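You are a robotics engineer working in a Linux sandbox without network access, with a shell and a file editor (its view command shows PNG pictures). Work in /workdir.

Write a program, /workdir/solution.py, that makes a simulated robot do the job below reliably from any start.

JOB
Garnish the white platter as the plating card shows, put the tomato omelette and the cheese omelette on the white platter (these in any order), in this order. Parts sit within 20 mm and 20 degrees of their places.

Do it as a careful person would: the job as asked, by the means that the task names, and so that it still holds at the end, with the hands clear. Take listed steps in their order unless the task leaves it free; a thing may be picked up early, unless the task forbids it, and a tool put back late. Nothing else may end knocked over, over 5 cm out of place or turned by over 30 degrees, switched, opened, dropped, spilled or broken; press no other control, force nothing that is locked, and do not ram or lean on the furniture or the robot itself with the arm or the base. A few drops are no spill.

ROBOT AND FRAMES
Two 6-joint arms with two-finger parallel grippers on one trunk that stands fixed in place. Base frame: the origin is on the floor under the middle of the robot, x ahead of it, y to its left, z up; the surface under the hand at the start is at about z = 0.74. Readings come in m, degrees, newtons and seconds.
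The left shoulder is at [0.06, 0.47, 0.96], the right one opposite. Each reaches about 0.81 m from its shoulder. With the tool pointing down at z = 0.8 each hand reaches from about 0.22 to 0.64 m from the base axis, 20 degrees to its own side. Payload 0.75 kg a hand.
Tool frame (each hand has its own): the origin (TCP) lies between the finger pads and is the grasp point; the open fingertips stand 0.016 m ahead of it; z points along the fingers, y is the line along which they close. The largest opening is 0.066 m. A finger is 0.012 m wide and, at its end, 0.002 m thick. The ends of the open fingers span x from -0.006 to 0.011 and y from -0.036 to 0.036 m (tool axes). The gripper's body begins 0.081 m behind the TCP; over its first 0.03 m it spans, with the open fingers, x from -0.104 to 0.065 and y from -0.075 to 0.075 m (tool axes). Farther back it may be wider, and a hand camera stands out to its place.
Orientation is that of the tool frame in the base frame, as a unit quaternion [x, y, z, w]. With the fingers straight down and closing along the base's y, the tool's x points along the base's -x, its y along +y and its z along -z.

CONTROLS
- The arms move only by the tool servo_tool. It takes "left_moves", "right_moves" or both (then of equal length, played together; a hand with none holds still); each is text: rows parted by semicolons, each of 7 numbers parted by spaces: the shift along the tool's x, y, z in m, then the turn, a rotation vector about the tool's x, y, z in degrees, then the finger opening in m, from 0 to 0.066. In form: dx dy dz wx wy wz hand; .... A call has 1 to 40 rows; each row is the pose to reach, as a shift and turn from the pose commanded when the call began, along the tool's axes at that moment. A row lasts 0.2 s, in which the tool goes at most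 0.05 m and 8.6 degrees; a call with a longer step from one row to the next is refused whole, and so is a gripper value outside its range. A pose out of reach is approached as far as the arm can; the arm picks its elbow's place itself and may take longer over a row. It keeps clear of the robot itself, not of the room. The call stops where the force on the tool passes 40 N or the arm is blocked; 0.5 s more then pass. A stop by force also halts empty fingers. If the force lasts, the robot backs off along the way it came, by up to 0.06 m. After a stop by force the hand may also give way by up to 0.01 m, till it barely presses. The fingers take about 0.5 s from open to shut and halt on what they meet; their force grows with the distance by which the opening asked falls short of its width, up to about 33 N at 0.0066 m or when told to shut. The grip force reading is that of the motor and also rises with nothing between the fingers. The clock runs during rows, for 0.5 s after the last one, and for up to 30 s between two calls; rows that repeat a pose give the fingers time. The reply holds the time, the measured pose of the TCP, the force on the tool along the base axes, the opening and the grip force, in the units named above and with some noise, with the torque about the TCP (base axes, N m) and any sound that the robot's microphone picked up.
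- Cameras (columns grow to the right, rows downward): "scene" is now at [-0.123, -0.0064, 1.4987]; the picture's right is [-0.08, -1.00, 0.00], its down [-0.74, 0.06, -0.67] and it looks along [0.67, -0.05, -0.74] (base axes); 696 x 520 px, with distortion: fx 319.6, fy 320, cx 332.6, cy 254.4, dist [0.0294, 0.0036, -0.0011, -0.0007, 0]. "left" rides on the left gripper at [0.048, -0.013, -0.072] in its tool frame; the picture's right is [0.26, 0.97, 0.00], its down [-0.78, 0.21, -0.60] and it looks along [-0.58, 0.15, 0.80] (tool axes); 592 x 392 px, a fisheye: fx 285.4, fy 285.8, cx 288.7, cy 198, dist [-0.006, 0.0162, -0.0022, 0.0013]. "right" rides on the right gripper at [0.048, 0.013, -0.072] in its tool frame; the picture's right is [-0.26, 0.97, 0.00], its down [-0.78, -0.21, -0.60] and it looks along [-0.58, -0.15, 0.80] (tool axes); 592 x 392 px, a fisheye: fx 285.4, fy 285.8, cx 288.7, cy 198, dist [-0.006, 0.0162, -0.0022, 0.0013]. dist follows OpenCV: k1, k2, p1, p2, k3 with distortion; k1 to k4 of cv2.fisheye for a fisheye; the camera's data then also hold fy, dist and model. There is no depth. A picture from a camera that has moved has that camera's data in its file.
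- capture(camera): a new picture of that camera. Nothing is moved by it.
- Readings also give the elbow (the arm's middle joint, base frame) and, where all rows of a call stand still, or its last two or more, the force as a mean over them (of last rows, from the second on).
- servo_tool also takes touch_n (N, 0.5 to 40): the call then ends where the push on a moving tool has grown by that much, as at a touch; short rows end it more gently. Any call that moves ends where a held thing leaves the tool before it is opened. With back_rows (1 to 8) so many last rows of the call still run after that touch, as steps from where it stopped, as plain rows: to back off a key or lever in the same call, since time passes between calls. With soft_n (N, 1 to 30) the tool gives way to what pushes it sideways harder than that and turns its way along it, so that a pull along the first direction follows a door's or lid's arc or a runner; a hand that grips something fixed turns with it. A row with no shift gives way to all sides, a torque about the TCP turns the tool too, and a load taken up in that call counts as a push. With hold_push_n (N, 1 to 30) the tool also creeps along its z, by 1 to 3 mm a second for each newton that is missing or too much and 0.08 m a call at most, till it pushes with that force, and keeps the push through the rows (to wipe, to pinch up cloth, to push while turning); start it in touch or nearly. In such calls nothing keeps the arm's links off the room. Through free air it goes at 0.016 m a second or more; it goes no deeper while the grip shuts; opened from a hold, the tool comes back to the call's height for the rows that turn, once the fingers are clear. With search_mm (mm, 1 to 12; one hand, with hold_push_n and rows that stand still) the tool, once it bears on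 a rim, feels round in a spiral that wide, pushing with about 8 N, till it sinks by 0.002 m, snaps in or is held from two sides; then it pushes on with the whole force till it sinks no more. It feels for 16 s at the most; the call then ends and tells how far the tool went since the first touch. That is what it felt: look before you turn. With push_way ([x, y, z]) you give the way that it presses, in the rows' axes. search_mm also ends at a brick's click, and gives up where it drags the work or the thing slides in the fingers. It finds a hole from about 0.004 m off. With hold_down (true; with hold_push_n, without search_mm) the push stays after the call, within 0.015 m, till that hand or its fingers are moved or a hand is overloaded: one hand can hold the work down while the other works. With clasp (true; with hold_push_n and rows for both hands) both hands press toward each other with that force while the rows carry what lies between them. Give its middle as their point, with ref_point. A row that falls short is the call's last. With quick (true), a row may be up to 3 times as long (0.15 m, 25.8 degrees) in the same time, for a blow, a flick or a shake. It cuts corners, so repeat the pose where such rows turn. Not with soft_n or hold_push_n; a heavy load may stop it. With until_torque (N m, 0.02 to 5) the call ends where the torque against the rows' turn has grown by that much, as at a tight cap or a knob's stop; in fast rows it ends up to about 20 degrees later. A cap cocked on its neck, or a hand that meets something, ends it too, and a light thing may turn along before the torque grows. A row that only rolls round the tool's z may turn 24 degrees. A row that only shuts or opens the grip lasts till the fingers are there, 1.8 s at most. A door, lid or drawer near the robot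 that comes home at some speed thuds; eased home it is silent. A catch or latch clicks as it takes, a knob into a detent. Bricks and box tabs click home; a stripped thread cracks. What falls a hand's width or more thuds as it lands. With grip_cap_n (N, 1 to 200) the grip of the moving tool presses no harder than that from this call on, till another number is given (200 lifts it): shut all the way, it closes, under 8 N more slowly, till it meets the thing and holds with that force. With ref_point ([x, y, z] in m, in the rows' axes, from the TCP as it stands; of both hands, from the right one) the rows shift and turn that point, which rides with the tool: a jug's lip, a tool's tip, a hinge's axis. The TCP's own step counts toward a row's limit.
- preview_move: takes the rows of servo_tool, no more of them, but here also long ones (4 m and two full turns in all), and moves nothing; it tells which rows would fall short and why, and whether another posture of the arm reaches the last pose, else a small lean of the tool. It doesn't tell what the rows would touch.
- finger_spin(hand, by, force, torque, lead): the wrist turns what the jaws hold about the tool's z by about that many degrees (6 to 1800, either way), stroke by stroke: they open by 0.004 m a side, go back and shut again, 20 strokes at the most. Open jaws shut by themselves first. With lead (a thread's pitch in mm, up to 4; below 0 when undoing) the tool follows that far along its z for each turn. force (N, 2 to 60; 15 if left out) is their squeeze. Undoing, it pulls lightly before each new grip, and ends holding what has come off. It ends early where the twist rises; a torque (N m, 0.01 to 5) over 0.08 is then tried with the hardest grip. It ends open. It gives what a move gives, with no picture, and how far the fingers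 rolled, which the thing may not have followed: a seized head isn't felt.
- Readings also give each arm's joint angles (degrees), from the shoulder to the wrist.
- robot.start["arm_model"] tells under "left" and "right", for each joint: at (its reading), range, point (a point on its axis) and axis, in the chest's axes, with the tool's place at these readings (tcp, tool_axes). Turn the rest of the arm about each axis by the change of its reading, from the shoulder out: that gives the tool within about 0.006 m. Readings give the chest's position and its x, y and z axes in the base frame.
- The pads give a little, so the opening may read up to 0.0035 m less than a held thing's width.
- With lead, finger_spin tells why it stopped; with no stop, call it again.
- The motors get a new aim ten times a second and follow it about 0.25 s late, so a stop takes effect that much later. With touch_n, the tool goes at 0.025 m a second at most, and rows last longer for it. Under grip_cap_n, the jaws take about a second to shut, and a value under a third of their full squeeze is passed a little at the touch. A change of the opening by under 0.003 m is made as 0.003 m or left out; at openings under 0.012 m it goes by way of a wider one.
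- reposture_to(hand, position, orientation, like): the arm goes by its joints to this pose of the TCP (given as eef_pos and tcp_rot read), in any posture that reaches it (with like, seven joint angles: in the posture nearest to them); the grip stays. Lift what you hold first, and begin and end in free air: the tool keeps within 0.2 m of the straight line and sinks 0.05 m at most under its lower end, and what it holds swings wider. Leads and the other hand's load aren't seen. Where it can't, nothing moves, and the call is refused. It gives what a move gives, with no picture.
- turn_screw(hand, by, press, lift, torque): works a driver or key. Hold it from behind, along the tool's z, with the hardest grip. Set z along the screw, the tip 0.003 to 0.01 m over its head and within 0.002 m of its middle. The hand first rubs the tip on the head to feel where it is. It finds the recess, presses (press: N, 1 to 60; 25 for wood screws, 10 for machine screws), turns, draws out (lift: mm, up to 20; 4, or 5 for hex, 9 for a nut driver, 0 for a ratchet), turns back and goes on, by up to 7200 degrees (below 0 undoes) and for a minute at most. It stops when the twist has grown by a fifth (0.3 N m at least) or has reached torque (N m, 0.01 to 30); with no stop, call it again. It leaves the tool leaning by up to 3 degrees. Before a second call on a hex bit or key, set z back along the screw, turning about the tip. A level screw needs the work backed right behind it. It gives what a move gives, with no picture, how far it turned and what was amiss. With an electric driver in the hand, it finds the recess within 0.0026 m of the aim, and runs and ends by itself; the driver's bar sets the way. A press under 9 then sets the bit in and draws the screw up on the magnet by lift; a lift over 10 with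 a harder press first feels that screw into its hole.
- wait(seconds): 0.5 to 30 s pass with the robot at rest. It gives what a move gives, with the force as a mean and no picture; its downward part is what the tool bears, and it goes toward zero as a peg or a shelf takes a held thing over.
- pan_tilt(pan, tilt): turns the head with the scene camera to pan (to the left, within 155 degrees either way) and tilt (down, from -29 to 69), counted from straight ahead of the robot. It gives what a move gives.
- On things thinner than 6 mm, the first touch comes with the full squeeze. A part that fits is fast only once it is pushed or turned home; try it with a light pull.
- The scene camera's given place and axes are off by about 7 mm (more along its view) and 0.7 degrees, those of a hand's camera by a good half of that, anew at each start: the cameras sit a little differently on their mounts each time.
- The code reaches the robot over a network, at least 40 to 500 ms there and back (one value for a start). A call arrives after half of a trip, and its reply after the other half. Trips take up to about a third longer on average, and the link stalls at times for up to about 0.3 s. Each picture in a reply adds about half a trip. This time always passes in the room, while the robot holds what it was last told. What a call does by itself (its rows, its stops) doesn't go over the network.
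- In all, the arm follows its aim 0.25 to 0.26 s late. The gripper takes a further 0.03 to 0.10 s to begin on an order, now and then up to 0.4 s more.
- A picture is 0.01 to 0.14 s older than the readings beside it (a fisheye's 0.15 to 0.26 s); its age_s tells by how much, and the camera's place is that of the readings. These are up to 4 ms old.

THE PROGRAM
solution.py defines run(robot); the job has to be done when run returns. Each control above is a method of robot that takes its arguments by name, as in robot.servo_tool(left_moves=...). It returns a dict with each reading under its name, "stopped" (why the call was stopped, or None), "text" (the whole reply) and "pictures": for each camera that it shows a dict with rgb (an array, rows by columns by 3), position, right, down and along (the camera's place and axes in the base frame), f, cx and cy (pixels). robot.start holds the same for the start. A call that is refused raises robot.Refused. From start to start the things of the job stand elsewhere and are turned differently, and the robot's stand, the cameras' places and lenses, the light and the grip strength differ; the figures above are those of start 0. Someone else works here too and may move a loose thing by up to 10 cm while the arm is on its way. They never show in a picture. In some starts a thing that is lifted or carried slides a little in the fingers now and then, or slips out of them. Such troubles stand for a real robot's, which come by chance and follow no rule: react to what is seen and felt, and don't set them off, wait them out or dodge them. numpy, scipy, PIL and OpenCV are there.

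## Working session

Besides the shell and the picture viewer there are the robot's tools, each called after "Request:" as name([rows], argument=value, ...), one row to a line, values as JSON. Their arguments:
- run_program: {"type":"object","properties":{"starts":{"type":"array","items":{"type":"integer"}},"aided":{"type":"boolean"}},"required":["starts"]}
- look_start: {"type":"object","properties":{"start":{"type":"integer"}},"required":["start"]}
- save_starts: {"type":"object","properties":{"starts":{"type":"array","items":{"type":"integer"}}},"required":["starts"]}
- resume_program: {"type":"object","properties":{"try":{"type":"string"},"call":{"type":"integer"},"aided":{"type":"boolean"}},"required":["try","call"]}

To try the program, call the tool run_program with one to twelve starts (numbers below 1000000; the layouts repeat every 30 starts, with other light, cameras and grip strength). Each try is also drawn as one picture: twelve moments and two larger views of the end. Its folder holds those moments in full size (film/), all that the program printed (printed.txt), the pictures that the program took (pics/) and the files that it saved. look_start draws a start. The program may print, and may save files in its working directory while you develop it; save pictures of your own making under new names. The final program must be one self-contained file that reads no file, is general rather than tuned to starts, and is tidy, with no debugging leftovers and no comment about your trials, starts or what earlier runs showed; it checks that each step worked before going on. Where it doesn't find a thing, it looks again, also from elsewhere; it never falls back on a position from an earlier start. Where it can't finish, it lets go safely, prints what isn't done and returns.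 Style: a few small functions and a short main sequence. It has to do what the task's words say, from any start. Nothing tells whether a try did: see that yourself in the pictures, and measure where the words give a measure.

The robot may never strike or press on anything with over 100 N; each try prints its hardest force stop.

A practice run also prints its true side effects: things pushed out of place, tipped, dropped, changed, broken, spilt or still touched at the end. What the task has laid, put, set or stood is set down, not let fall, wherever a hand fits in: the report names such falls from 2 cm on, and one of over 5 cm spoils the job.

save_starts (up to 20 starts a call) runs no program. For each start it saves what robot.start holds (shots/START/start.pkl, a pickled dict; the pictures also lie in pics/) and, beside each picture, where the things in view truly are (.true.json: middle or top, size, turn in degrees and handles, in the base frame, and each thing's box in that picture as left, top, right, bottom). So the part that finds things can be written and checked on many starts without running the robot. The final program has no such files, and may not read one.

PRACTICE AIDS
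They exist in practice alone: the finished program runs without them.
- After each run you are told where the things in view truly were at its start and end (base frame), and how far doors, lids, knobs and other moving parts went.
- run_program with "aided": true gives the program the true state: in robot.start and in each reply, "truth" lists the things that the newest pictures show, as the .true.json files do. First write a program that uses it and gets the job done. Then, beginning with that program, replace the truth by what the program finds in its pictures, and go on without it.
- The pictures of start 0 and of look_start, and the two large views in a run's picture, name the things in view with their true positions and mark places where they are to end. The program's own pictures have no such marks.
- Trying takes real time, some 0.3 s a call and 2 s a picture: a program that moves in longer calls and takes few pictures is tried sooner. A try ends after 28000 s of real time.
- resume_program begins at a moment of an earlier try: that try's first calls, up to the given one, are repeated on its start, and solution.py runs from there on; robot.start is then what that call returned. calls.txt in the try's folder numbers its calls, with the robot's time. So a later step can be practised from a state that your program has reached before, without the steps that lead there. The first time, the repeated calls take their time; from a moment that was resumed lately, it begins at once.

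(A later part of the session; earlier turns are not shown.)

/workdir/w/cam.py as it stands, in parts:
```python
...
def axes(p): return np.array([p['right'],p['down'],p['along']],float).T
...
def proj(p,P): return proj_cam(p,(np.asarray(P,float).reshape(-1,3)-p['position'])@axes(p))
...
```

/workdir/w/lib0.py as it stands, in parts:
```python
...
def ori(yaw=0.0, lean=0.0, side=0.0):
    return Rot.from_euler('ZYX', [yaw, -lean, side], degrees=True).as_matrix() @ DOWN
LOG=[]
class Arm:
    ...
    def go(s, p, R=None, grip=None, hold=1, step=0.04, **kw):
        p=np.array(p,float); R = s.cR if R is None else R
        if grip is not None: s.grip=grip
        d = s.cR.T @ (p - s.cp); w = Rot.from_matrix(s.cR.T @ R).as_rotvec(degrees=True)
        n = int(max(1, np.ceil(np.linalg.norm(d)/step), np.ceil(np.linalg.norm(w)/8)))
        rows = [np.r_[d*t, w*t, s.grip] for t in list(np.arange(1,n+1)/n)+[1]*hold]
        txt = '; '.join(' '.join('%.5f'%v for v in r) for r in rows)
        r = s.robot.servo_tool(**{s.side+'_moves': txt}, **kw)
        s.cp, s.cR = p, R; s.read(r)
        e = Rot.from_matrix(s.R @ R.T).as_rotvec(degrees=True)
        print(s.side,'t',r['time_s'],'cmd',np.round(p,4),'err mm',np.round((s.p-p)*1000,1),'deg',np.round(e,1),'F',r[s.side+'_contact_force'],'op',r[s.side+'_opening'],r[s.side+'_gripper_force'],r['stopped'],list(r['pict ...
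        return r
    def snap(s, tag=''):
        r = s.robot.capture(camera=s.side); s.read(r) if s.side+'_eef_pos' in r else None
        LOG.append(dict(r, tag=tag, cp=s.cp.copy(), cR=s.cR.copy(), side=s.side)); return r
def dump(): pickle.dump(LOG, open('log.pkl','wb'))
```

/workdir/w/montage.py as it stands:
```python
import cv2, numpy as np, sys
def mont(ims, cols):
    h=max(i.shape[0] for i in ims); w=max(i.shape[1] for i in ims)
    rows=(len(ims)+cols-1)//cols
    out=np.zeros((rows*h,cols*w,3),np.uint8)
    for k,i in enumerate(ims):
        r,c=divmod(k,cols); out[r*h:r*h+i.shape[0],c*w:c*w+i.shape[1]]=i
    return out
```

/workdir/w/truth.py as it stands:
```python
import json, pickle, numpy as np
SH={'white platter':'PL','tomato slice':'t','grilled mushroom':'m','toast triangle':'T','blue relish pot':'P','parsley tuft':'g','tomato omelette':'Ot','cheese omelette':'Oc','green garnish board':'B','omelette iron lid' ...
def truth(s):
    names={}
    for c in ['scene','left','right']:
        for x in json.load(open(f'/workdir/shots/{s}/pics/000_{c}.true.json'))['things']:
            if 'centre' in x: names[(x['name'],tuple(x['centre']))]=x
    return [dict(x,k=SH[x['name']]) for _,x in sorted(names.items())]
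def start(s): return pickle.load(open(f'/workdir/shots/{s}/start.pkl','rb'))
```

```bash
cd /workdir/w; cat > calib.py <<'E'
import numpy as np, cv2
from cam import *
from scipy.spatial.transform import Rotation as Rot
from scipy.ndimage import map_coordinates
def lathe(prof,n=32):
    a=np.linspace(0,2*np.pi,n,endpoint=False)
    return np.array([[r*np.cos(t),r*np.sin(t),z] for r,z in prof for t in a])
def rrect(L,W,r,z,step=0.008):
    pts=[]
    for k,(sx,sy) in enumerate([(1,1),(-1,1),(-1,-1),(1,-1)]):
        for t in np.linspace(0,np.pi/2,9)+k*np.pi/2: pts.append([sx*(L/2-r)+r*np.cos(t),sy*(W/2-r)+r*np.sin(t),z])
    pts=np.array(pts); out=[]
    for a,b in zip(pts,np.roll(pts,-1,0)):
        n=max(1,int(np.linalg.norm(b-a)/step)); out+=[a+(b-a)*i/n for i in range(n)]
    return np.array(out)
SHAPE={'tomato slice':lathe([(.0215,.0065),(.022,0),(.021,-.003),(.018,-.0065)]),
 'grilled mushroom':lathe([(.004,.0095),(.009,.008),(.013,.005),(.0158,.001),(.0168,-.003),(.0155,-.007),(.011,-.0095)]),
 'blue relish pot':lathe([(.025,.0135),(.023,-.0135)]),
 'white platter':rrect(.331,.251,.045,.009),
 'green garnish board':np.r_[rrect(.21,.32,.012,.006),rrect(.21,.32,.012,-.006)]}
def world(x): return SHAPE[x['name']]@Rot.from_euler('z',x['yaw'],degrees=True).as_matrix().T+x['centre']
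def contour(p,P):
    c=(P-p['position'])@axes(p)
    ax=c.mean(0); ax/=np.linalg.norm(ax); e1=np.cross([0,1,0],ax); e1/=np.linalg.norm(e1); e2=np.cross(ax,e1)
    w=c@ax
    if (w<0.005).any(): return None
    q=np.c_[c@e1/w,c@e2/w]
    # keep collinear points too
    h=cv2.convexHull(q.astype(np.float32),returnPoints=False)[:,0]; V=P[h]; out=[]
    for a,b in zip(V,np.roll(V,-1,0)):
        n=max(1,int(np.linalg.norm(b-a)/0.008)); out+=[a+(b-a)*i/n for i in range(n)]
    V=np.array(out); uv=proj(p,V); t=np.roll(uv,-1,0)-np.roll(uv,1,0); n=np.c_[t[:,1],-t[:,0]]; n/=np.linalg.norm(n,axis=1)[:,None]+1e-9
    return V,n
def moved(p,x):
    R=Rot.from_rotvec(x[:3]).as_matrix(); q=dict(p); q['position']=p['position']+x[3:]
    for k in('right','down','along'): q[k]=R@p[k]
    return q
def prep(p):
    im=cv2.GaussianBlur(p['rgb'].astype(np.float32),(0,0),1.0); L=np.log(im+15)
    F=np.dstack([L.mean(2)*.6,(L[...,0]-L[...,1])*1.5,(L[...,1]-L[...,2])*1.5])
    g=im.max(2); dark=(g<0.33*np.percentile(g,70))&((im[...,1]-im[...,2])<0.4*g+4)
    dark=cv2.morphologyEx(dark.astype(np.uint8),cv2.MORPH_OPEN,np.ones((5,5),np.uint8))
    return F,cv2.dilate(dark,np.ones((9,9),np.uint8))
def fitcam(p,things):
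    F,dark=prep(p); H,W=dark.shape
    Ps=[world(x) for x in things if x['name'] in SHAPE and x['tilt']==0]
    def gather(p):
        C=[c for c in (contour(p,P) for P in Ps) if c is not None]
        return np.concatenate([c[0] for c in C]),np.concatenate([c[1] for c in C])
    gx=cv2.Sobel(F,-1,1,0)/8; gy=cv2.Sobel(F,-1,0,1)/8
    E=np.minimum(np.sqrt((gx**2+gy**2).sum(2)),0.06); E[dark>0]=0.008; Eb=cv2.GaussianBlur(E,(0,0),1.5)
    V,N=gather(p); best=(-1,None)
    for a in np.arange(-7,7.1,.7):
      for b in np.arange(-7,7.1,.7):
        for c in (-4,-2,0,2,4):
            x=np.r_[axes(p)@np.radians([a,b,c]),0,0,0]; uv=proj(moved(p,x),V[::2]); s=map_coordinates(Eb,[uv[:,1],uv[:,0]],order=1,cval=0.008).mean()
            if s>best[0]: best=(s,x)
    q=moved(p,best[1])
    for Wd in (10,8,6,5,4,3,3,2,2):
        V,N=gather(q); uv=proj(q,V); o=np.arange(-Wd,Wd+.01,.25); S=uv[:,None]+o[None,:,None]*N[:,None]
        g=0
        for k in range(3): g=g+(map_coordinates(gx[...,k],[S[...,1],S[...,0]],order=1)*N[:,:1]+map_coordinates(gy[...,k],[S[...,1],S[...,0]],order=1)*N[:,1:])**2
        g=np.sqrt(g); i=g.argmax(1); d=o[i]; ok=(g.max(1)>0.02)&(map_coordinates(dark,[S[...,1],S[...,0]],order=0,cval=1).max(1)==0)&(i>0)&(i<len(o)-1)
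        J=np.stack([((proj(moved(q,e*1e-5),V)-uv)*N).sum(1)/1e-5 for e in np.eye(6)],1)[ok]; d=d[ok]; x=np.zeros(6)
        for _ in range(5):
            w=1/(1+((J@x-d)/(Wd/4))**2); x=np.linalg.solve(J.T@(J*w[:,None])+np.diag([1,1,1,100,100,100.]),J.T@(w*d))
        q=moved(q,x)
    return q,np.median(abs(J@x-d)),ok.sum(),proj(q,V)
E
cat > c1.py <<'E'
import pickle,sys
from calib import *
from montage import *
from truth import *
for s in (4,24):
    L=pickle.load(open(f'../runs/005_start{s}/log.pkl','rb')); ims=[]
    T=truth(s)
    if s==4: T.append({'name':'green garnish board','centre':[0.455,-0.375,0.746],'yaw':-90,'tilt':0})
    for r in L[:20]:
        p=r['pictures']['right']; q,res,n,uv=fitcam(p,T)
        dR=axes(q)@axes(p).T; w=Rot.from_matrix(dR).as_rotvec(degrees=True)
        Rt=Rot.from_matrix(r['cR']).as_matrix(); tcp=p['position']-Rt@[0.048,0.013,-0.072]; tcp2=q['position']-dR@Rt@[0.048,0.013,-0.072]
        print(s,np.round(r['cp'],2),np.round(Rot.from_matrix(r['cR']@np.diag([-1,1,-1.])).as_euler('ZYX',degrees=True)),'rot',np.round(w,1),'tool',np.round(Rt.T@w,1),'cam',np.round((q['position']-p['position'])*1e3,1),'tcp',np.round((tcp2-tcp)*1e3,1),'%.2f %d'%(res,n))
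        im=p['rgb'][...,::-1].copy()
        for u in uv: cv2.circle(im,(int(round(u[0])),int(round(u[1]))),1,(255,0,255),-1)
        ims.append(im)
    cv2.imwrite(f'c{s}.png',mont(ims[0:12:2],3))
E
time python3 c1.py
```

```text
4 [ 0.33 -0.38  0.95] [0. 0. 0.] rot [ 2.2 -3.   2.1] tool [-2.2 -3.  -2.1] cam [-5.4 -0.5  3. ] tcp [-1.3  4.   5.2] 0.26 361
4 [ 0.33 -0.38  0.86] [0. 0. 0.] rot [ 2.1 -3.   1.6] tool [-2.1 -3.  -1.6] cam [-4.8 -2.4  3.6] tcp [-0.8  1.6  5.8] 0.28 320
4 [ 0.33 -0.38  0.86] [30.  0.  0.] rot [ 2.  -3.1  1.7] tool [-0.2 -3.7 -1.7] cam [-3.7 -1.5  2.9] tcp [-0.4  2.5  6.1] 0.46 355
4 [ 0.33 -0.38  0.86] [60.  0.  0.] rot [ 2.1 -3.   1.7] tool [ 1.5 -3.3 -1.7] cam [-2.4 -0.9  2.7] tcp [0.1 2.8 5.9] 0.47 385
4 [ 0.35 -0.48  0.86] [90.  0.  0.] rot [ 0.9 -3.7  1.7] tool [ 3.7 -0.9 -1.7] cam [-2.2 -2.   4.1] tcp [ 1.  -0.5  5.8] 0.28 384
4 [ 0.33 -0.38  0.86] [0. 0. 0.] rot [ 2.2 -3.   1.5] tool [-2.2 -3.  -1.5] cam [-5.  -2.4  3.7] tcp [-1.   1.6  5.9] 0.27 304
4 [ 0.33 -0.33  0.86] [-40.   0.   0.] rot [ 2.3 -2.5  1.6] tool [-3.4 -0.4 -1.6] cam [-6.1 -0.3  5.3] tcp [-1.8  3.5  5.1] 0.26 346
4 [ 0.42 -0.28  0.86] [-80.   0.   0.] rot [ 2.8 -2.4  1.8] tool [-2.8  2.4 -1.8] cam [-6.3 -0.3  8.4] tcp [-1.8  3.2  6. ] 0.28 349
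4 [ 0.42 -0.38  0.86] [0. 0. 0.] rot [ 2.  -3.3  1.9] tool [-2.  -3.3 -1.9] cam [-5.  -3.9  3.6] tcp [-0.6  0.2  6.1] 0.28 247
4 [ 0.42 -0.38  0.86] [  0. -25.   0.] rot [ 1.3 -2.6  2.1] tool [-2.  -2.6 -1.3] cam [-6.8 -2.   6. ] tcp [-4.4  1.7  9.2] 0.26 244
4 [ 0.42 -0.38  0.86] [ 0. 20.  0.] rot [ 3.1 -3.2  1.5] tool [-2.4 -3.2 -2.4] cam [-4.4 -4.2  1.3] tcp [0.6 1.  2. ] 0.45 278
4 [ 0.42 -0.38  0.86] [ 0.  0. 20.] rot [ 0.2 -4.4  0.3] tool [-0.2 -4.1 -1.8] cam [-3.6 -7.   2.1] tcp [ 1.7 -6.4  6. ] 0.27 267
4 [ 0.42 -0.38  0.86] [  0.   0. -20.] rot [ 3.2 -1.1  2.7] tool [-3.2 -2.  -2.1] cam [-7.1 -1.6  3. ] tcp [-4.2  4.2  2.2] 0.32 240
4 [ 0.42 -0.38  0.86] [0. 0. 0.] rot [ 2.  -3.2  1.8] tool [-2.  -3.2 -1.8] cam [-4.9 -3.8  3.6] tcp [-0.6  0.3  6. ] 0.31 249
4 [ 0.5  -0.38  0.95] [ 0. 20.  0.] rot [ 3.3 -3.3  2.3] tool [-2.3 -3.3 -3.3] cam [-4.6 -5.   1. ] tcp [0.6 0.7 1.7] 0.26 296
4 [ 0.44 -0.36  0.81] [ 17. -10.   0.] rot [ 1.2 -3.3  1.4] tool [-0.4 -3.5 -1.3] cam [-3.6 -3.7  4.7] tcp [-0.3 -0.9  8.4] 0.26 180
4 [ 0.51 -0.43  0.82] [  5. -10.  -0.] rot [ 0.8 -3.7  1.6] tool [-0.8 -3.8 -1.5] cam [-4.6 -6.5  3.7] tcp [-0.5 -3.8  7.7] 0.44 133
4 [ 0.5  -0.3   0.81] [ 21. -10.   0.] rot [ 1.7 -3.2  1.5] tool [-0.7 -3.6 -1.4] cam [-3.3 -3.7  4.3] tcp [-0.2 -0.3  8. ] 0.49 134
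4 [ 0.54 -0.16  0.81] [ 32. -30.   0.] rot [ 2.1 -5.3  1.3] tool [ 0.3 -5.6 -1.7] cam [-5.2 -6.2  1.9] tcp [-2.7 -3.3  9.9] 0.30 97
4 [ 0.62 -0.48  0.8 ] [ -1. -30.   0.] rot [-1.6  1.2  0.2] tool [ 1.3  1.2 -1. ] cam [-0.2 -5.8 17.4] tcp [-0.9 -6.6 16.2] 0.34 40
24 [ 0.43 -0.38  0.95] [0. 0. 0.] rot [-4.1 -1.3 -1. ] tool [ 4.1 -1.3  1. ] cam [3.3 7.2 1.7] tcp [4.5 1.2 4. ] 0.26 302
24 [ 0.43 -0.38  0.86] [0. 0. 0.] rot [-3.4 -1.1 -0.1] tool [ 3.4 -1.1  0.1] cam [3.1 6.  1.6] tcp [4.4 1.6 3.5] 0.28 316
24 [ 0.43 -0.38  0.86] [30.  0.  0.] rot [-3.3 -1.1 -0.1] tool [3.4 0.7 0.1] cam [2.6 7.6 3.5] tcp [4.  3.3 3.8] 0.27 336
24 [ 0.43 -0.38  0.86] [60.  0.  0.] rot [-3.2 -1.  -0.1] tool [2.5 2.2 0.1] cam [1.  8.4 5.1] tcp [2.4 4.3 4. ] 0.26 321
24 [ 0.45 -0.48  0.86] [90.  0.  0.] rot [-3.2  0.1 -0.1] tool [-0.1  3.2  0.1] cam [-0.1  6.9  6.8] tcp [-0.1  2.8  4.3] 0.49 384
24 [ 0.43 -0.38  0.86] [0. 0. 0.] rot [-3.5 -1.1 -0.1] tool [ 3.5 -1.1  0.1] cam [3.2 6.1 1.7] tcp [4.5 1.7 3.5] 0.42 319
24 [ 0.43 -0.33  0.86] [-40.   0.   0.] rot [-3.3 -1.4 -0.2] tool [ 1.6 -3.1  0.2] cam [3.  3.5 0.6] tcp [ 4.5 -0.6  3.7] 0.30 211
24 [ 0.52 -0.28  0.86] [-80.   0.   0.] rot [-3.8 -1.3 -0.8] tool [-0.6 -4.   0.8] cam [2.  3.7 0.2] tcp [ 2.8 -0.9  3.5] 0.27 295
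24 [ 0.52 -0.38  0.86] [0. 0. 0.] rot [-3.7 -0.9 -0.6] tool [ 3.7 -0.9  0.6] cam [3.4 7.1 2. ] tcp [4.4 1.9 3.8] 0.29 203
24 [ 0.52 -0.38  0.86] [  0. -25.   0.] rot [-1.9 -1.   0.2] tool [ 1.7 -1.  -1. ] cam [2.8 9.4 3.8] tcp [3.7 8.2 5.6] 0.27 139
24 [ 0.52 -0.38  0.86] [ 0. 20.  0.] rot [-5.1 -0.9 -0.9] tool [ 4.5 -0.9  2.6] cam [2.7 8.3 0.2] tcp [3.6 0.5 2.1] 0.27 231
24 [ 0.52 -0.38  0.86] [ 0.  0. 20.] rot [-3.8  0.8 -0.2] tool [3.8 0.6 0.5] cam [1.  7.5 1.3] tcp [ 0.   2.5 -0. ] 0.27 254
24 [ 0.52 -0.38  0.86] [  0.   0. -20.] rot [-3.6 -2.7 -0.4] tool [ 3.6 -2.4  1.3] cam [4.9 7.7 2.3] tcp [7.5 3.5 7.1] 0.26 153
24 [ 0.52 -0.38  0.86] [0. 0. 0.] rot [-3.7 -0.9 -0.5] tool [ 3.7 -0.9  0.5] cam [3.1 6.9 2. ] tcp [4.1 1.9 3.8] 0.26 202
24 [ 0.6  -0.38  0.95] [ 0. 20.  0.] rot [-5.  -0.8 -3.1] tool [ 3.7 -0.8  4.6] cam [ 2.8 12.3  0.6] tcp [3.1 3.9 2.4] 0.26 248
24 [ 0.52 -0.31  0.81] [ 20. -10.   0.] rot [ 2.3 -1.1  0.4] tool [-1.8 -1.8 -0. ] cam [4.2 2.5 0.1] tcp [5.3 5.3 1.6] 0.53 118
24 [ 0.42 -0.25  0.81] [ 32. -10.   0.] rot [-1.2 -1.4  0.8] tool [ 1.6 -0.5 -1.1] cam [-0.5  9.6  1.9] tcp [0.8 9.1 2.9] 0.34 125
24 [ 0.41 -0.53  0.8 ] [-10. -10.   0.] rot [-2.2  0.1  0.5] tool [ 2.  -0.2 -0.9] cam [3.5 8.9 3.6] tcp [3.5 7.1 4.4] 0.31 104
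24 [ 0.49 -0.53  0.8 ] [ -8. -10.  -0.] rot [-2.5  0.1  0.3] tool [ 2.4 -0.2 -0.8] cam [3.8 9.1 3.1] tcp [3.8 6.8 3.9] 0.38 75
24 [ 0.63 -0.51  0.8 ] [ -4. -30.   0.] rot [-1.3  0.4 -1. ] tool [1.6 0.3 0.2] cam [ 1.7 15.7  5.6] tcp [ 1.1 13.6  5.5] 0.31 32
real	0m13.580s
user	0m13.257s
sys	0m0.190s
```

View /workdir/w/c24.png

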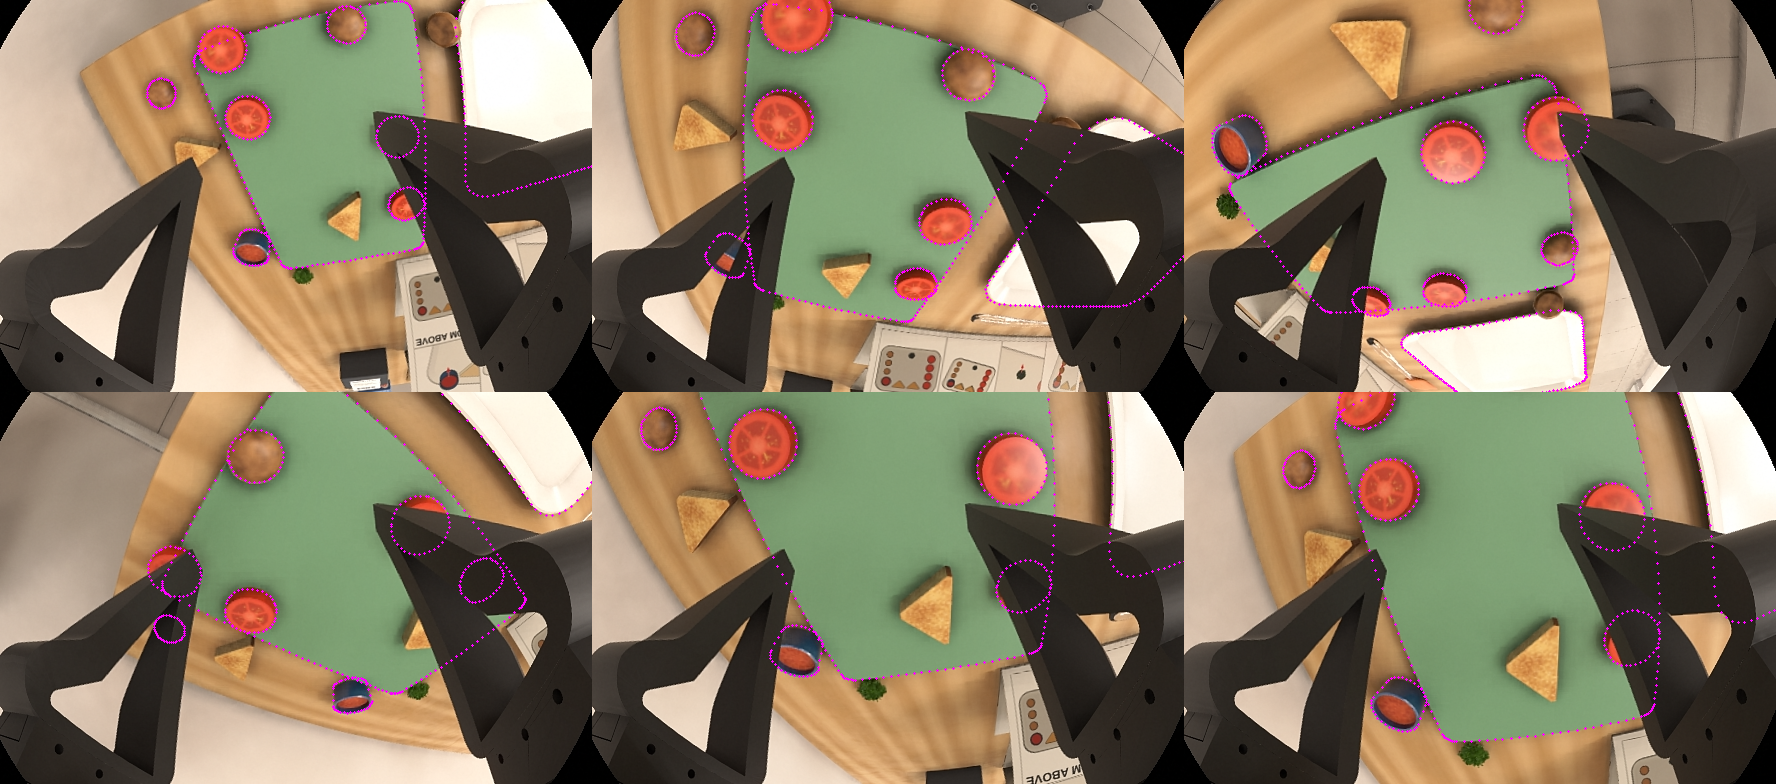

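```bash
cd /workdir/w; cat > kin.py <<'E'
import numpy as np
from scipy.spatial.transform import Rotation as Rot
SHO={'left':np.array([.06,.47,.96]),'right':np.array([.06,-.47,.96])}
def unit(v): return v/np.linalg.norm(v)
def chain(side,p,R):
    S=SHO[side]; W=p-0.2*R[:,2]; d=W-S; r=np.hypot(*d[:2]); D=np.linalg.norm(d); a,b=0.3059,0.3
    c=(a*a+D*D-b*b)/(2*a*D)
    if abs(c)>=1: return None
    el=np.arctan2(d[2],r)+np.arccos(c); h=np.r_[d[:2]/r,0]; E=S+a*(h*np.cos(el)+np.array([0,0,np.sin(el)]))
    n=np.cross([0,0,1],h); f=unit(W-E); w=unit(np.cross(f,R[:,2]))
    return np.array([S,S,E,W,W,W]),np.array([[0,0,1],n,n,f,w,R[:,2]]),el
E
cat > c2.py <<'E'
import pickle,sys
from calib import *
from kin import *
from truth import *
np.set_printoptions(suppress=True,linewidth=200)
for s in (4,24):
    L=pickle.load(open(f'../runs/005_start{s}/log.pkl','rb'))
    T=truth(s)
    if s==4: T.append({'name':'green garnish board','centre':[0.455,-0.375,0.746],'yaw':-90,'tilt':0})
    A=[];B=[]
    p0=start(s)['pictures']['right']; R0=Rot.from_quat(start(s)['right_tcp_rot']).as_matrix(); M=R0.T@axes(p0); t=R0.T@(p0['position']-start(s)['right_eef_pos'])
    print(M.round(4),t.round(4))
    for r in L[:18]:
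        p=r['pictures']['right']; q,res,n,uv=fitcam(p,T)
        R=axes(p)@M.T; tcp=p['position']-R@t
        pts,ax,el=chain('right',tcp,R)
        w=Rot.from_matrix(axes(q)@axes(p).T).as_rotvec(); v=q['position']-p['position']
        J=np.r_[ax.T,np.cross(ax,p['position']-pts).T]
        com=tcp-0.11*R[:,2]
        tau=[np.cross(com-pts[i],[0,0,-1])@ax[i] for i in range(6)]
        Jm=np.block([[R,np.zeros((3,3))],[np.zeros((3,3)),R]])
        Wt=np.diag([1/np.radians(.2)]*3+[1e3]*3)
        A.append(Wt@np.c_[J,Jm,J*tau]); B.append(Wt@np.r_[w,v])
    A=np.array(A);B=np.array(B)
    sig=np.r_[[np.radians(2)]*6,[np.radians(.5)]*3,[.004]*3,[0.05]*6]
    for use in (12,18):
        a=A[...,:use].reshape(-1,use); b=B.ravel(); wt=np.ones(len(b))
        for _ in range(10):
            x=np.linalg.solve(a.T@(a*wt[:,None])+np.diag(1/sig[:use]**2),a.T@(wt*b)); rs=b-a@x; wt=1/(1+(rs/2)**2)
        print('q',np.degrees(x[:6]).round(2),'mount',np.degrees(x[6:9]).round(2),(x[9:12]*1e3).round(1),'comp deg/m',np.degrees(x[12:]).round(2))
        print((rs.reshape(-1,6)*[.2,.2,.2,1,1,1]).round(1).T)
E
python3 c2.py
```

```text
[[-0.2555 -0.7763 -0.5762]
 [ 0.9668 -0.2046 -0.1532]
 [ 0.001  -0.5963  0.8028]] [ 0.048   0.013  -0.0706]
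q [-0.55 -1.72  2.31  1.63 -4.07 -3.12] mount [ 0.16 -0.09 -0.18] [ 2.1 -0.6 -4.5] comp deg/m []
[[-0.2  0.1 -0.1 -0.1 -0.3  0.1 -0.1  0.1  0.  -0.2  0.2  0.   0.1  0.1  0.1 -0.2  0.  -0.1]
 [-0.1  0.1  0.   0.1 -0.   0.  -0.  -0.1 -0.1 -0.1  0.  -0.1 -0.  -0.1 -0.1  0.  -0.2 -0. ]
 [ 0.  -0.1 -0.   0.   0.  -0.1 -0.1 -0.1  0.1 -0.1 -0.   0.1 -0.1  0.1  0.1 -0.1  0.  -0.1]
 [-0.3  0.7  0.5  0.2 -1.   0.4 -0.4 -2.7 -0.5  1.2 -1.5 -0.  -1.2 -0.5 -3.6  0.3 -0.8 -1. ]
 [ 1.9  0.5  2.4  3.2  0.4  0.5  1.1 -0.9 -0.8  0.2 -1.1 -1.5 -0.2 -0.7 -1.3  1.  -2.4  1.1]
 [ 2.8  1.6  1.8  1.8  1.7  1.6  0.3 -0.7 -0.3  1.7 -2.3 -0.3 -0.7 -0.3 -3.2 -0.3 -2.2 -1.9]]
q [-0.54 -2.53  2.3   1.61 -3.97 -3.1 ] mount [ 0.14 -0.09 -0.18] [ 2.  -0.6 -4.1] comp deg/m [ 0.    2.07  0.    0.97  0.82 -0.  ]
[[-0.2  0.  -0.2 -0.2 -0.3  0.  -0.2  0.2  0.  -0.2  0.2  0.   0.1  0.1  0.2 -0.2  0.  -0. ]
 [ 0.   0.2  0.1  0.3  0.1  0.1  0.1 -0.1 -0.1 -0.1 -0.  -0.2 -0.1 -0.1 -0.3 -0.  -0.4 -0.2]
 [ 0.  -0.1 -0.   0.   0.  -0.1 -0.1 -0.1  0.1 -0.1 -0.   0.1 -0.   0.1  0.1 -0.1  0.  -0.1]
 [-0.1  0.6  0.4  0.2 -0.9  0.4 -0.4 -2.5 -0.5  1.  -1.4  0.  -1.2 -0.4 -3.7  0.3 -0.7 -0.8]
 [ 2.   0.5  2.3  3.1  0.3  0.4  1.2 -0.7 -0.8  0.3 -1.1 -1.6 -0.1 -0.7 -1.4  0.9 -2.5  1.1]
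 [ 2.2  1.   1.2  1.2  1.   1.  -0.3 -0.1 -0.2  1.2 -1.8 -0.4 -0.6 -0.2 -1.5 -0.2 -1.3 -0.7]]
[[-0.257  -0.7755 -0.5766]
 [ 0.9665 -0.2056 -0.154 ]
 [ 0.001  -0.5968  0.8024]] [ 0.0486  0.0126 -0.0704]
q [ 1.62  0.08 -0.46 -3.98  0.36  3.79] mount [ 0.24 -0.23  0.2 ] [-2.9  1.9 -1.7] comp deg/m []
[[-0.2 -0.1 -0.1 -0.1 -0.1 -0.1  0.2 -0.1  0.  -0.3  0.2 -0.1  0.1  0.1  0.1  4.2 -0.  -1. ]
 [-0.1 -0.1  0.   0.1  0.2 -0.1 -0.2 -0.1  0.  -0.   0.  -0.2  0.1  0.   0.   0.  -0.   0.1]
 [ 0.   0.  -0.  -0.   0.  -0.  -0.1  0.  -0.  -0.1 -0.  -0.1  0.1  0.   0.1 -0.   0.  -0.6]
 [-0.3 -0.4  0.3  0.5  0.2 -0.3 -0.4  0.3  0.2  0.2 -0.3 -0.3  0.1 -0.1  0.6  3.4  0.1 -1.7]
 [ 2.   0.5  0.9  1.3  0.5  0.6 -0.1  0.6 -0.5  0.  -0.6  0.3 -0.8 -0.6 -0.6 -7.4  0.2  2.1]
 [-0.1 -0.2  0.3  0.5  0.9 -0.1  0.2 -0.3  0.2 -0.1  0.2  0.   0.   0.1  0.1 -3.1 -1.   0.6]]
q [ 1.62 -0.06 -0.11 -3.98  0.4   3.8 ] mount [ 0.24 -0.24  0.2 ] [-2.9  1.8 -1.5] comp deg/m [ 0.    0.26 -1.39 -0.01  0.12  0.  ]
[[-0.2 -0.1 -0.1 -0.1 -0.1 -0.1  0.2 -0.1  0.  -0.3  0.2 -0.1  0.1  0.1  0.1  4.2  0.  -1. ]
 [-0.1 -0.   0.   0.1  0.2 -0.1 -0.2 -0.   0.1 -0.   0.  -0.2  0.1  0.   0.   0.  -0.1  0. ]
 [ 0.   0.  -0.  -0.   0.  -0.  -0.1  0.  -0.  -0.1 -0.  -0.1  0.1  0.   0.1 -0.   0.  -0.6]
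 [-0.4 -0.4  0.3  0.5  0.2 -0.3 -0.4  0.2  0.2 -0.1 -0.2 -0.3  0.1 -0.2  0.7  3.4  0.4 -1.1]
 [ 2.   0.5  0.9  1.3  0.5  0.6 -0.1  0.5 -0.5  0.  -0.6  0.2 -0.7 -0.7 -0.6 -7.4  0.4  2. ]
 [-0.3 -0.2  0.2  0.5  0.9 -0.1  0.1 -0.3  0.2 -0.3  0.3  0.   0.   0.1  0.3 -3.  -0.9  0.8]]
```

```bash
cd /workdir; cat > w/e3.py <<'E'
def run(robot):
    import builtins
    R=Arm(robot,'right'); L=Arm(robot,'left')
    L.go([0.3,0.35,1.0],ori(0,0))
    for p,o in [([0.33,-0.38,0.95],(0,0)),([0.35,-0.38,0.88],(60,0)),([0.42,-0.28,0.88],(-60,0)),([0.45,-0.3,0.9],(20,25)),([0.36,-0.1,0.95],(30,0)),([0.45,-0.1,0.95],(0,30)),([0.40,-0.25,0.95],(40,-15)),([0.58,-0.42,0.9],(70,10))]:
        R.go(p,ori(*o)); R.snap('cal')
    R.go([0.38,-0.1,0.83],ori(30,0))
    for g in (0.066,0.045,0.025,0.0):
        R.go(R.cp,grip=g,hold=5); R.snap('grip'); LOG[-1]['opening']=R.r['right_opening']
    R.go([0.35,-0.4,0.95],ori(0,0),grip=0.066)
    for p,o in [([0.33,0.0,0.95],(-30,0)),([0.36,0.05,0.9],(-80,0)),([0.36,0.0,0.9],(10,0)),([0.42,0.0,0.9],(-50,25)),([0.34,0.22,0.95],(-20,10)),([0.40,0.42,0.9],(-75,20)),([0.40,0.06,0.88],(50,20))]:
        L.go([L.cp[0],L.cp[1],0.97]); L.go([p[0],p[1],0.97],ori(*o)); L.go(p); L.snap('cal')
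    L.go([0.36,0.06,1.0]); L.go([0.36,0.1,1.0],ori(-90,54))
    for o in (0,90,45,-90):
        R.go([0.36,-0.15,0.93],ori(o,0)); R.snap('self'); L.snap('other'); LOG.append(dict(robot.capture(camera='scene'),tag='scene'))
    R.go([0.30,-0.62,1.0],ori(-30,0)); L.go([0.30,0.55,1.0],ori(10,0))
    robot.pan_tilt(pan=-12,tilt=50); LOG.append(dict(robot.capture(camera='scene'),tag='scene'))
    dump()
E
sed -i "s/^        print(s.side,'t'/        if np.linalg.norm(s.p-p)>0.02 or r['stopped']: print(s.side,'t'/" w/lib0.py
cat w/lib0.py w/e3.py > solution.py
```

```text
(no output)
```

Request:
run_program(starts=[4])

```text
start 4: the program ran to its end; ended at 116 s after 77 calls; force stops 1, the hardest at 40 N; side effects: none; picture: runs/006_start4/film.png
truly, at the start (base frame, m): white platter middle [0.398, -0.075, 0.748], turned -91.0 degrees; tomato slice middle [0.445, -0.355, 0.758], turned -118.0 degrees; tomato slice middle [0.377, -0.551, 0.746], turned 141.0 degrees; tomato slice middle [0.326, -0.365, 0.758], turned -83.0 degrees; tomato slice middle [0.471, -0.541, 0.746], turned -138.0 degrees; grilled mushroom middle [0.524, -0.429, 0.762], turned 105.0 degrees; grilled mushroom middle [0.374, -0.293, 0.762], turned 25.0 degrees; grilled mushroom middle [0.594, -0.234, 0.75], turned -101.0 degrees; toast triangle middle [0.513, -0.3, 0.759], turned 98.0 degrees; toast triangle middle [0.566, -0.148, 0.759], turned -96.0 degrees; blue relish pot middle [0.644, -0.476, 0.753], turned -13.0 degrees; parsley tuft middle [0.666, -0.396, 0.751], turned -87.0 degrees; tomato omelette middle [0.455, 0.296, 0.787]; white platter top [0.398, -0.075, 0.746], turned -91.0 degrees; cheese omelette middle [0.455, 0.193, 0.788]; omelette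 iron lid middle [0.559, 0.245, 0.876], turned to 104.0 degrees (shut 0.0, open 104.0)
truly, at the end (base frame, m): white platter middle [0.398, -0.075, 0.748], turned -91.0 degrees; tomato slice middle [0.445, -0.355, 0.758], turned -118.0 degrees; tomato slice middle [0.377, -0.551, 0.746], turned 141.0 degrees; tomato slice middle [0.326, -0.365, 0.758], turned -83.0 degrees; tomato slice middle [0.471, -0.541, 0.746], turned -138.0 degrees; grilled mushroom middle [0.524, -0.429, 0.762], turned 105.0 degrees; grilled mushroom middle [0.374, -0.293, 0.762], turned 25.0 degrees; grilled mushroom middle [0.594, -0.234, 0.75], turned -101.0 degrees; toast triangle middle [0.513, -0.3, 0.759], turned 98.0 degrees; toast triangle middle [0.566, -0.148, 0.759], turned -96.0 degrees; blue relish pot middle [0.644, -0.476, 0.753], turned -13.0 degrees; parsley tuft middle [0.666, -0.396, 0.751], turned -87.0 degrees; tomato omelette middle [0.455, 0.296, 0.787]; white platter top [0.398, -0.075, 0.746], turned -91.0 degrees; cheese omelette middle [0.455, 0.193, 0.788]; stoneware mixing bowl middle [0.42, 0.65, 0.945], turned 90.0 degrees
truly, parts that move: omelette iron lid turns from 0 (shut) to 104 (open) degrees: 104 at the start, 104 to 104 on the way, 104 at the end
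right t 110.4 cmd [ 0.3  -0.62  1.  ] err mm [ 4.9 50.6 -9.2] deg [ 1.1  0.1 -2.8] F [0.2, 1.5, -0.5] op 0.066 0.0 stopped in row 13 (right hand): the force on the tool passed its limit at 40 N (the readings are from after the stop); the commanded pose is now the measured one []
```

```bash
cd /workdir/w; python3 - <<'E'
import pickle,cv2
from montage import *
L=pickle.load(open(f'../runs/006_start4/log.pkl','rb'))
ims=[cv2.rotate(r['pictures']['left']['rgb'][...,::-1].copy(),cv2.ROTATE_180) for r in L if r['tag']=='other']
S=[r['pictures']['scene']['rgb'][...,::-1] for r in L if r['tag']=='scene']
cv2.imwrite('m0.png',np.vstack([mont([cv2.resize(i[:,130:460],None,fx=1.4,fy=1.4) for i in ims],4)[:,:1840],np.hstack([mont([cv2.resize(s[20:200,200:390],None,fx=3,fy=3) for s in S[:2]],2)[:520],S[-1],np.zeros((520,4,3),np.uint8)])]))
E
```

```text
(no output)
```

View /workdir/w/m0.png

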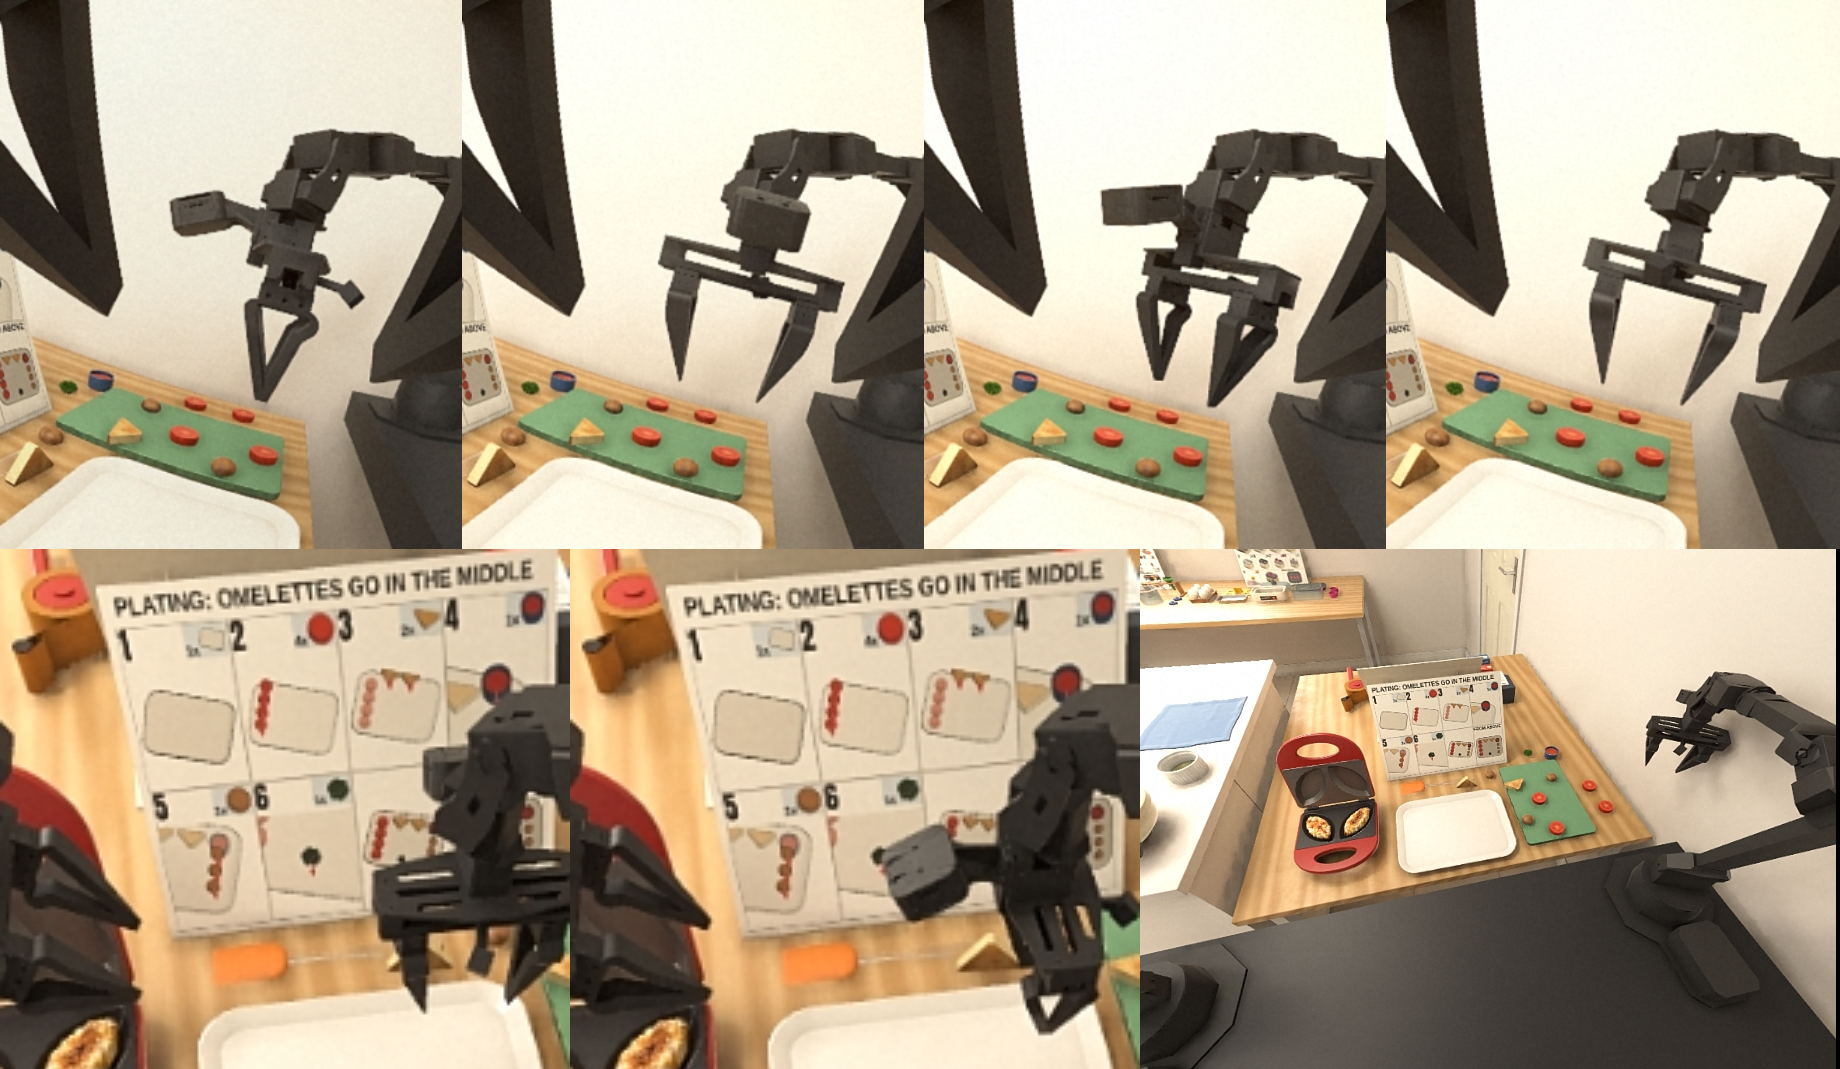

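```bash
cd /workdir/w; cat > c3.py <<'E'
import pickle,sys
from calib import *
from kin import *
from truth import *
from montage import *
np.set_printoptions(suppress=True,linewidth=200)
s=4
L=pickle.load(open(f'../runs/006_start4/log.pkl','rb'))
T=truth(s); T.append({'name':'green garnish board','centre':[0.455,-0.375,0.746],'yaw':-90,'tilt':0})
MO={};X={}
for side in('right','left'):
    p0=start(s)['pictures'][side]; R0=Rot.from_quat(start(s)[side+'_tcp_rot']).as_matrix(); MO[side]=(R0.T@axes(p0), R0.T@(p0['position']-start(s)[side+'_eef_pos']))
    print(side,MO[side])
def jac(side,p):
    M,t=MO[side]; R=axes(p)@M.T; tcp=p['position']-R@t; pts,ax,el=chain(side,tcp,R)
    J=np.r_[ax.T,np.cross(ax,p['position']-pts).T]; com=tcp-0.11*R[:,2]
    tau=np.array([np.cross(com-pts[i],[0,0,-1])@ax[i] for i in range(6)])
    return np.c_[J,np.block([[R,np.zeros((3,3))],[np.zeros((3,3)),R]]),J*tau],R,tcp
sig=np.r_[[np.radians(2)]*6,[np.radians(.5)]*3,[.004]*3,[0.05]*6]; Wt=np.diag([1/np.radians(.2)]*3+[1e3]*3)
for side in('right','left'):
    A=[];B=[]
    for r in L:
        if r['tag']=='cal' and r['side']==side:
            p=r['pictures'][side]; q,res,n,uv=fitcam(p,T)
            A.append(Wt@jac(side,p)[0]); B.append(Wt@np.r_[Rot.from_matrix(axes(q)@axes(p).T).as_rotvec(),q['position']-p['position']])
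    a=np.concatenate(A); b=np.concatenate(B); wt=np.ones(len(b))
    for _ in range(20):
        x=np.linalg.solve(a.T@(a*wt[:,None])+np.diag(1/sig**2),a.T@(wt*b)); rs=b-a@x; wt=1/(1+(rs/2)**2)
    print('q',np.degrees(x[:6]).round(2),'mount',np.degrees(x[6:9]).round(2),(x[9:12]*1e3).round(1),'comp deg/m',np.degrees(x[12:]).round(2))
    print((rs.reshape(-1,6)*[.2,.2,.2,1,1,1]).round(1).T); X[side]=x
def fix(side,p): return moved(p,jac(side,p)[0]@X[side])
def tool(side,p):
    J,R,tcp=jac(side,p); x=X[side].copy(); x[6:12]=0; d=J@x; Q=Rot.from_rotvec(d[:3]).as_matrix()
    return p['position']+d[3:]+Q@(tcp-p['position']),Q@R
if __name__=='__main__':
    S=[r for r in L if r['tag']=='self']; O=[r for r in L if r['tag']=='other']; ims=[]
    for k,ax,off in [(0,0,0.035),(0,0,0.0),(1,1,0.0),(3,1,0.0)]:
        tcp,R=tool('right',S[k]['pictures']['right']); q=fix('left',O[k]['pictures']['left'])
        a,z=np.meshgrid(np.arange(-120,100,.5)/1e3,np.arange(-230,30,.5)/1e3); P=np.zeros(a.shape+(3,)); P[...,ax]=a; P[...,1-ax]=off; P[...,2]=z
        m=proj(q,P.reshape(-1,3)@R.T+tcp).reshape(*a.shape,2).astype(np.float32); im=cv2.remap(q['rgb'][...,::-1],m,None,cv2.INTER_CUBIC)
        im=(255*(im/255.)**.6).astype(np.uint8)
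        for v in range(-120,100,20): im[:,(v+120)*2]=(255,0,0) if v else (0,0,255); cv2.putText(im,str(v),((v+120)*2,10),0,.35,(0,0,255))
        for v in range(-220,30,20): im[(v+230)*2]=(255,0,0) if v else (0,0,255); cv2.putText(im,str(v),(0,(v+230)*2),0,.35,(0,0,255))
        ims.append(im)
    cv2.imwrite('m0.png',mont(ims,4))
E
python3 c3.py
```

```text
right (array([[-0.25549573, -0.77626518, -0.57623891],
       [ 0.96684028, -0.2046044 , -0.15320425],
       [ 0.00101846, -0.59628271,  0.80282312]]), array([ 0.04798162,  0.01302876, -0.07062971]))
left (array([[ 0.257174  , -0.77586198, -0.57600924],
       [ 0.96633186,  0.20522455,  0.15489662],
       [-0.0020211 , -0.59659021,  0.80252664]]), array([ 0.04764771, -0.01409738, -0.07314075]))
q [-0.01 -2.31  2.47  1.49 -4.15 -2.54] mount [ 0.18 -0.11 -0.15] [ 0.7 -0.4 -4.7] comp deg/m [ 0.    1.27  0.22 -0.27 -0.76 -0.  ]
[[-0.1 -0.1  0.1 -0.3  0.1  0.1  0.1  0. ]
 [ 0.   0.1 -0.  -0.1 -0.  -0.4  0.2 -0.5]
 [ 0.1 -0.  -0.1 -0.1 -0.  -0.1  0.   0.1]
 [ 0.   0.7 -0.5  0.8 -2.  -4.  -1.  -3.5]
 [-0.2  0.  -1.9 -1.1  2.4 -0.5  1.1 -5.7]
 [ 2.9  1.3 -0.6  0.9 -1.6  0.5 -1.1 -0.9]]
q [ 0.23  1.77  0.89 -0.61  2.16  0.46] mount [ 0.15 -0.63 -0.01] [-2.7  3.5  9.3] comp deg/m [ 0.   -4.46  0.66 -0.62  1.33  0.  ]
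[[ -0.    0.1  -0.1   0.3  -2.2  -1.7   8. ]
 [ -0.1   0.1  -0.9   0.    5.3  -2.4  10.3]
 [ -0.1   0.2  -1.1   0.5  -3.5  -4.4   5.3]
 [  1.6   4.7  -2.1  -0.1  39.   -0.1  56. ]
 [  0.1   0.5  -0.5   0.3  -0.5  -1.7 -36. ]
 [ -0.4   4.1  -0.    5.4  -1.  -13.3  -0.2]]
```

View /workdir/w/m0.png

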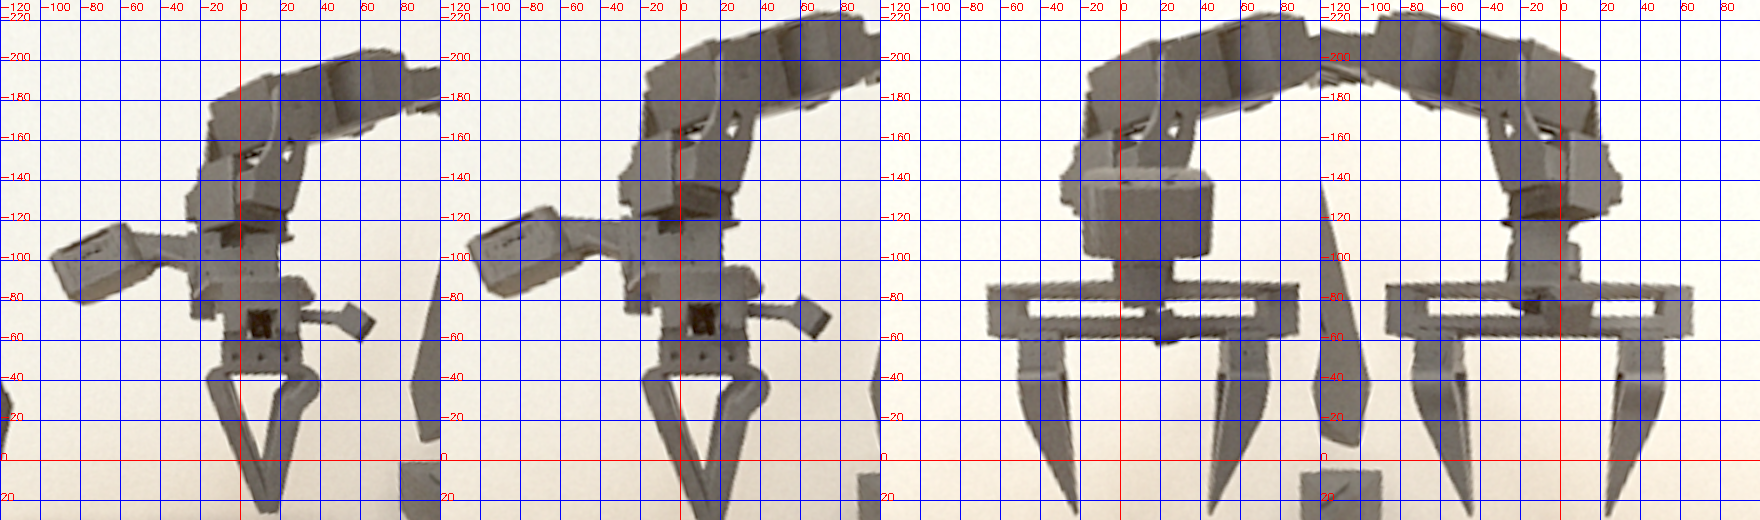

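```bash
cd /workdir/w; cat > c4.py <<'E'
from c3 import *
C=[r for r in L if r['tag']=='cal']
ims=[cv2.rotate(C[k]['pictures'][C[k]['side']]['rgb'][...,::-1].copy(),cv2.ROTATE_180) for k in (3,5,7,12,13,14)]
cv2.imwrite('m0.png',mont(ims,3))
E
python3 c4.py >/dev/null
```

```text
(no output)
```

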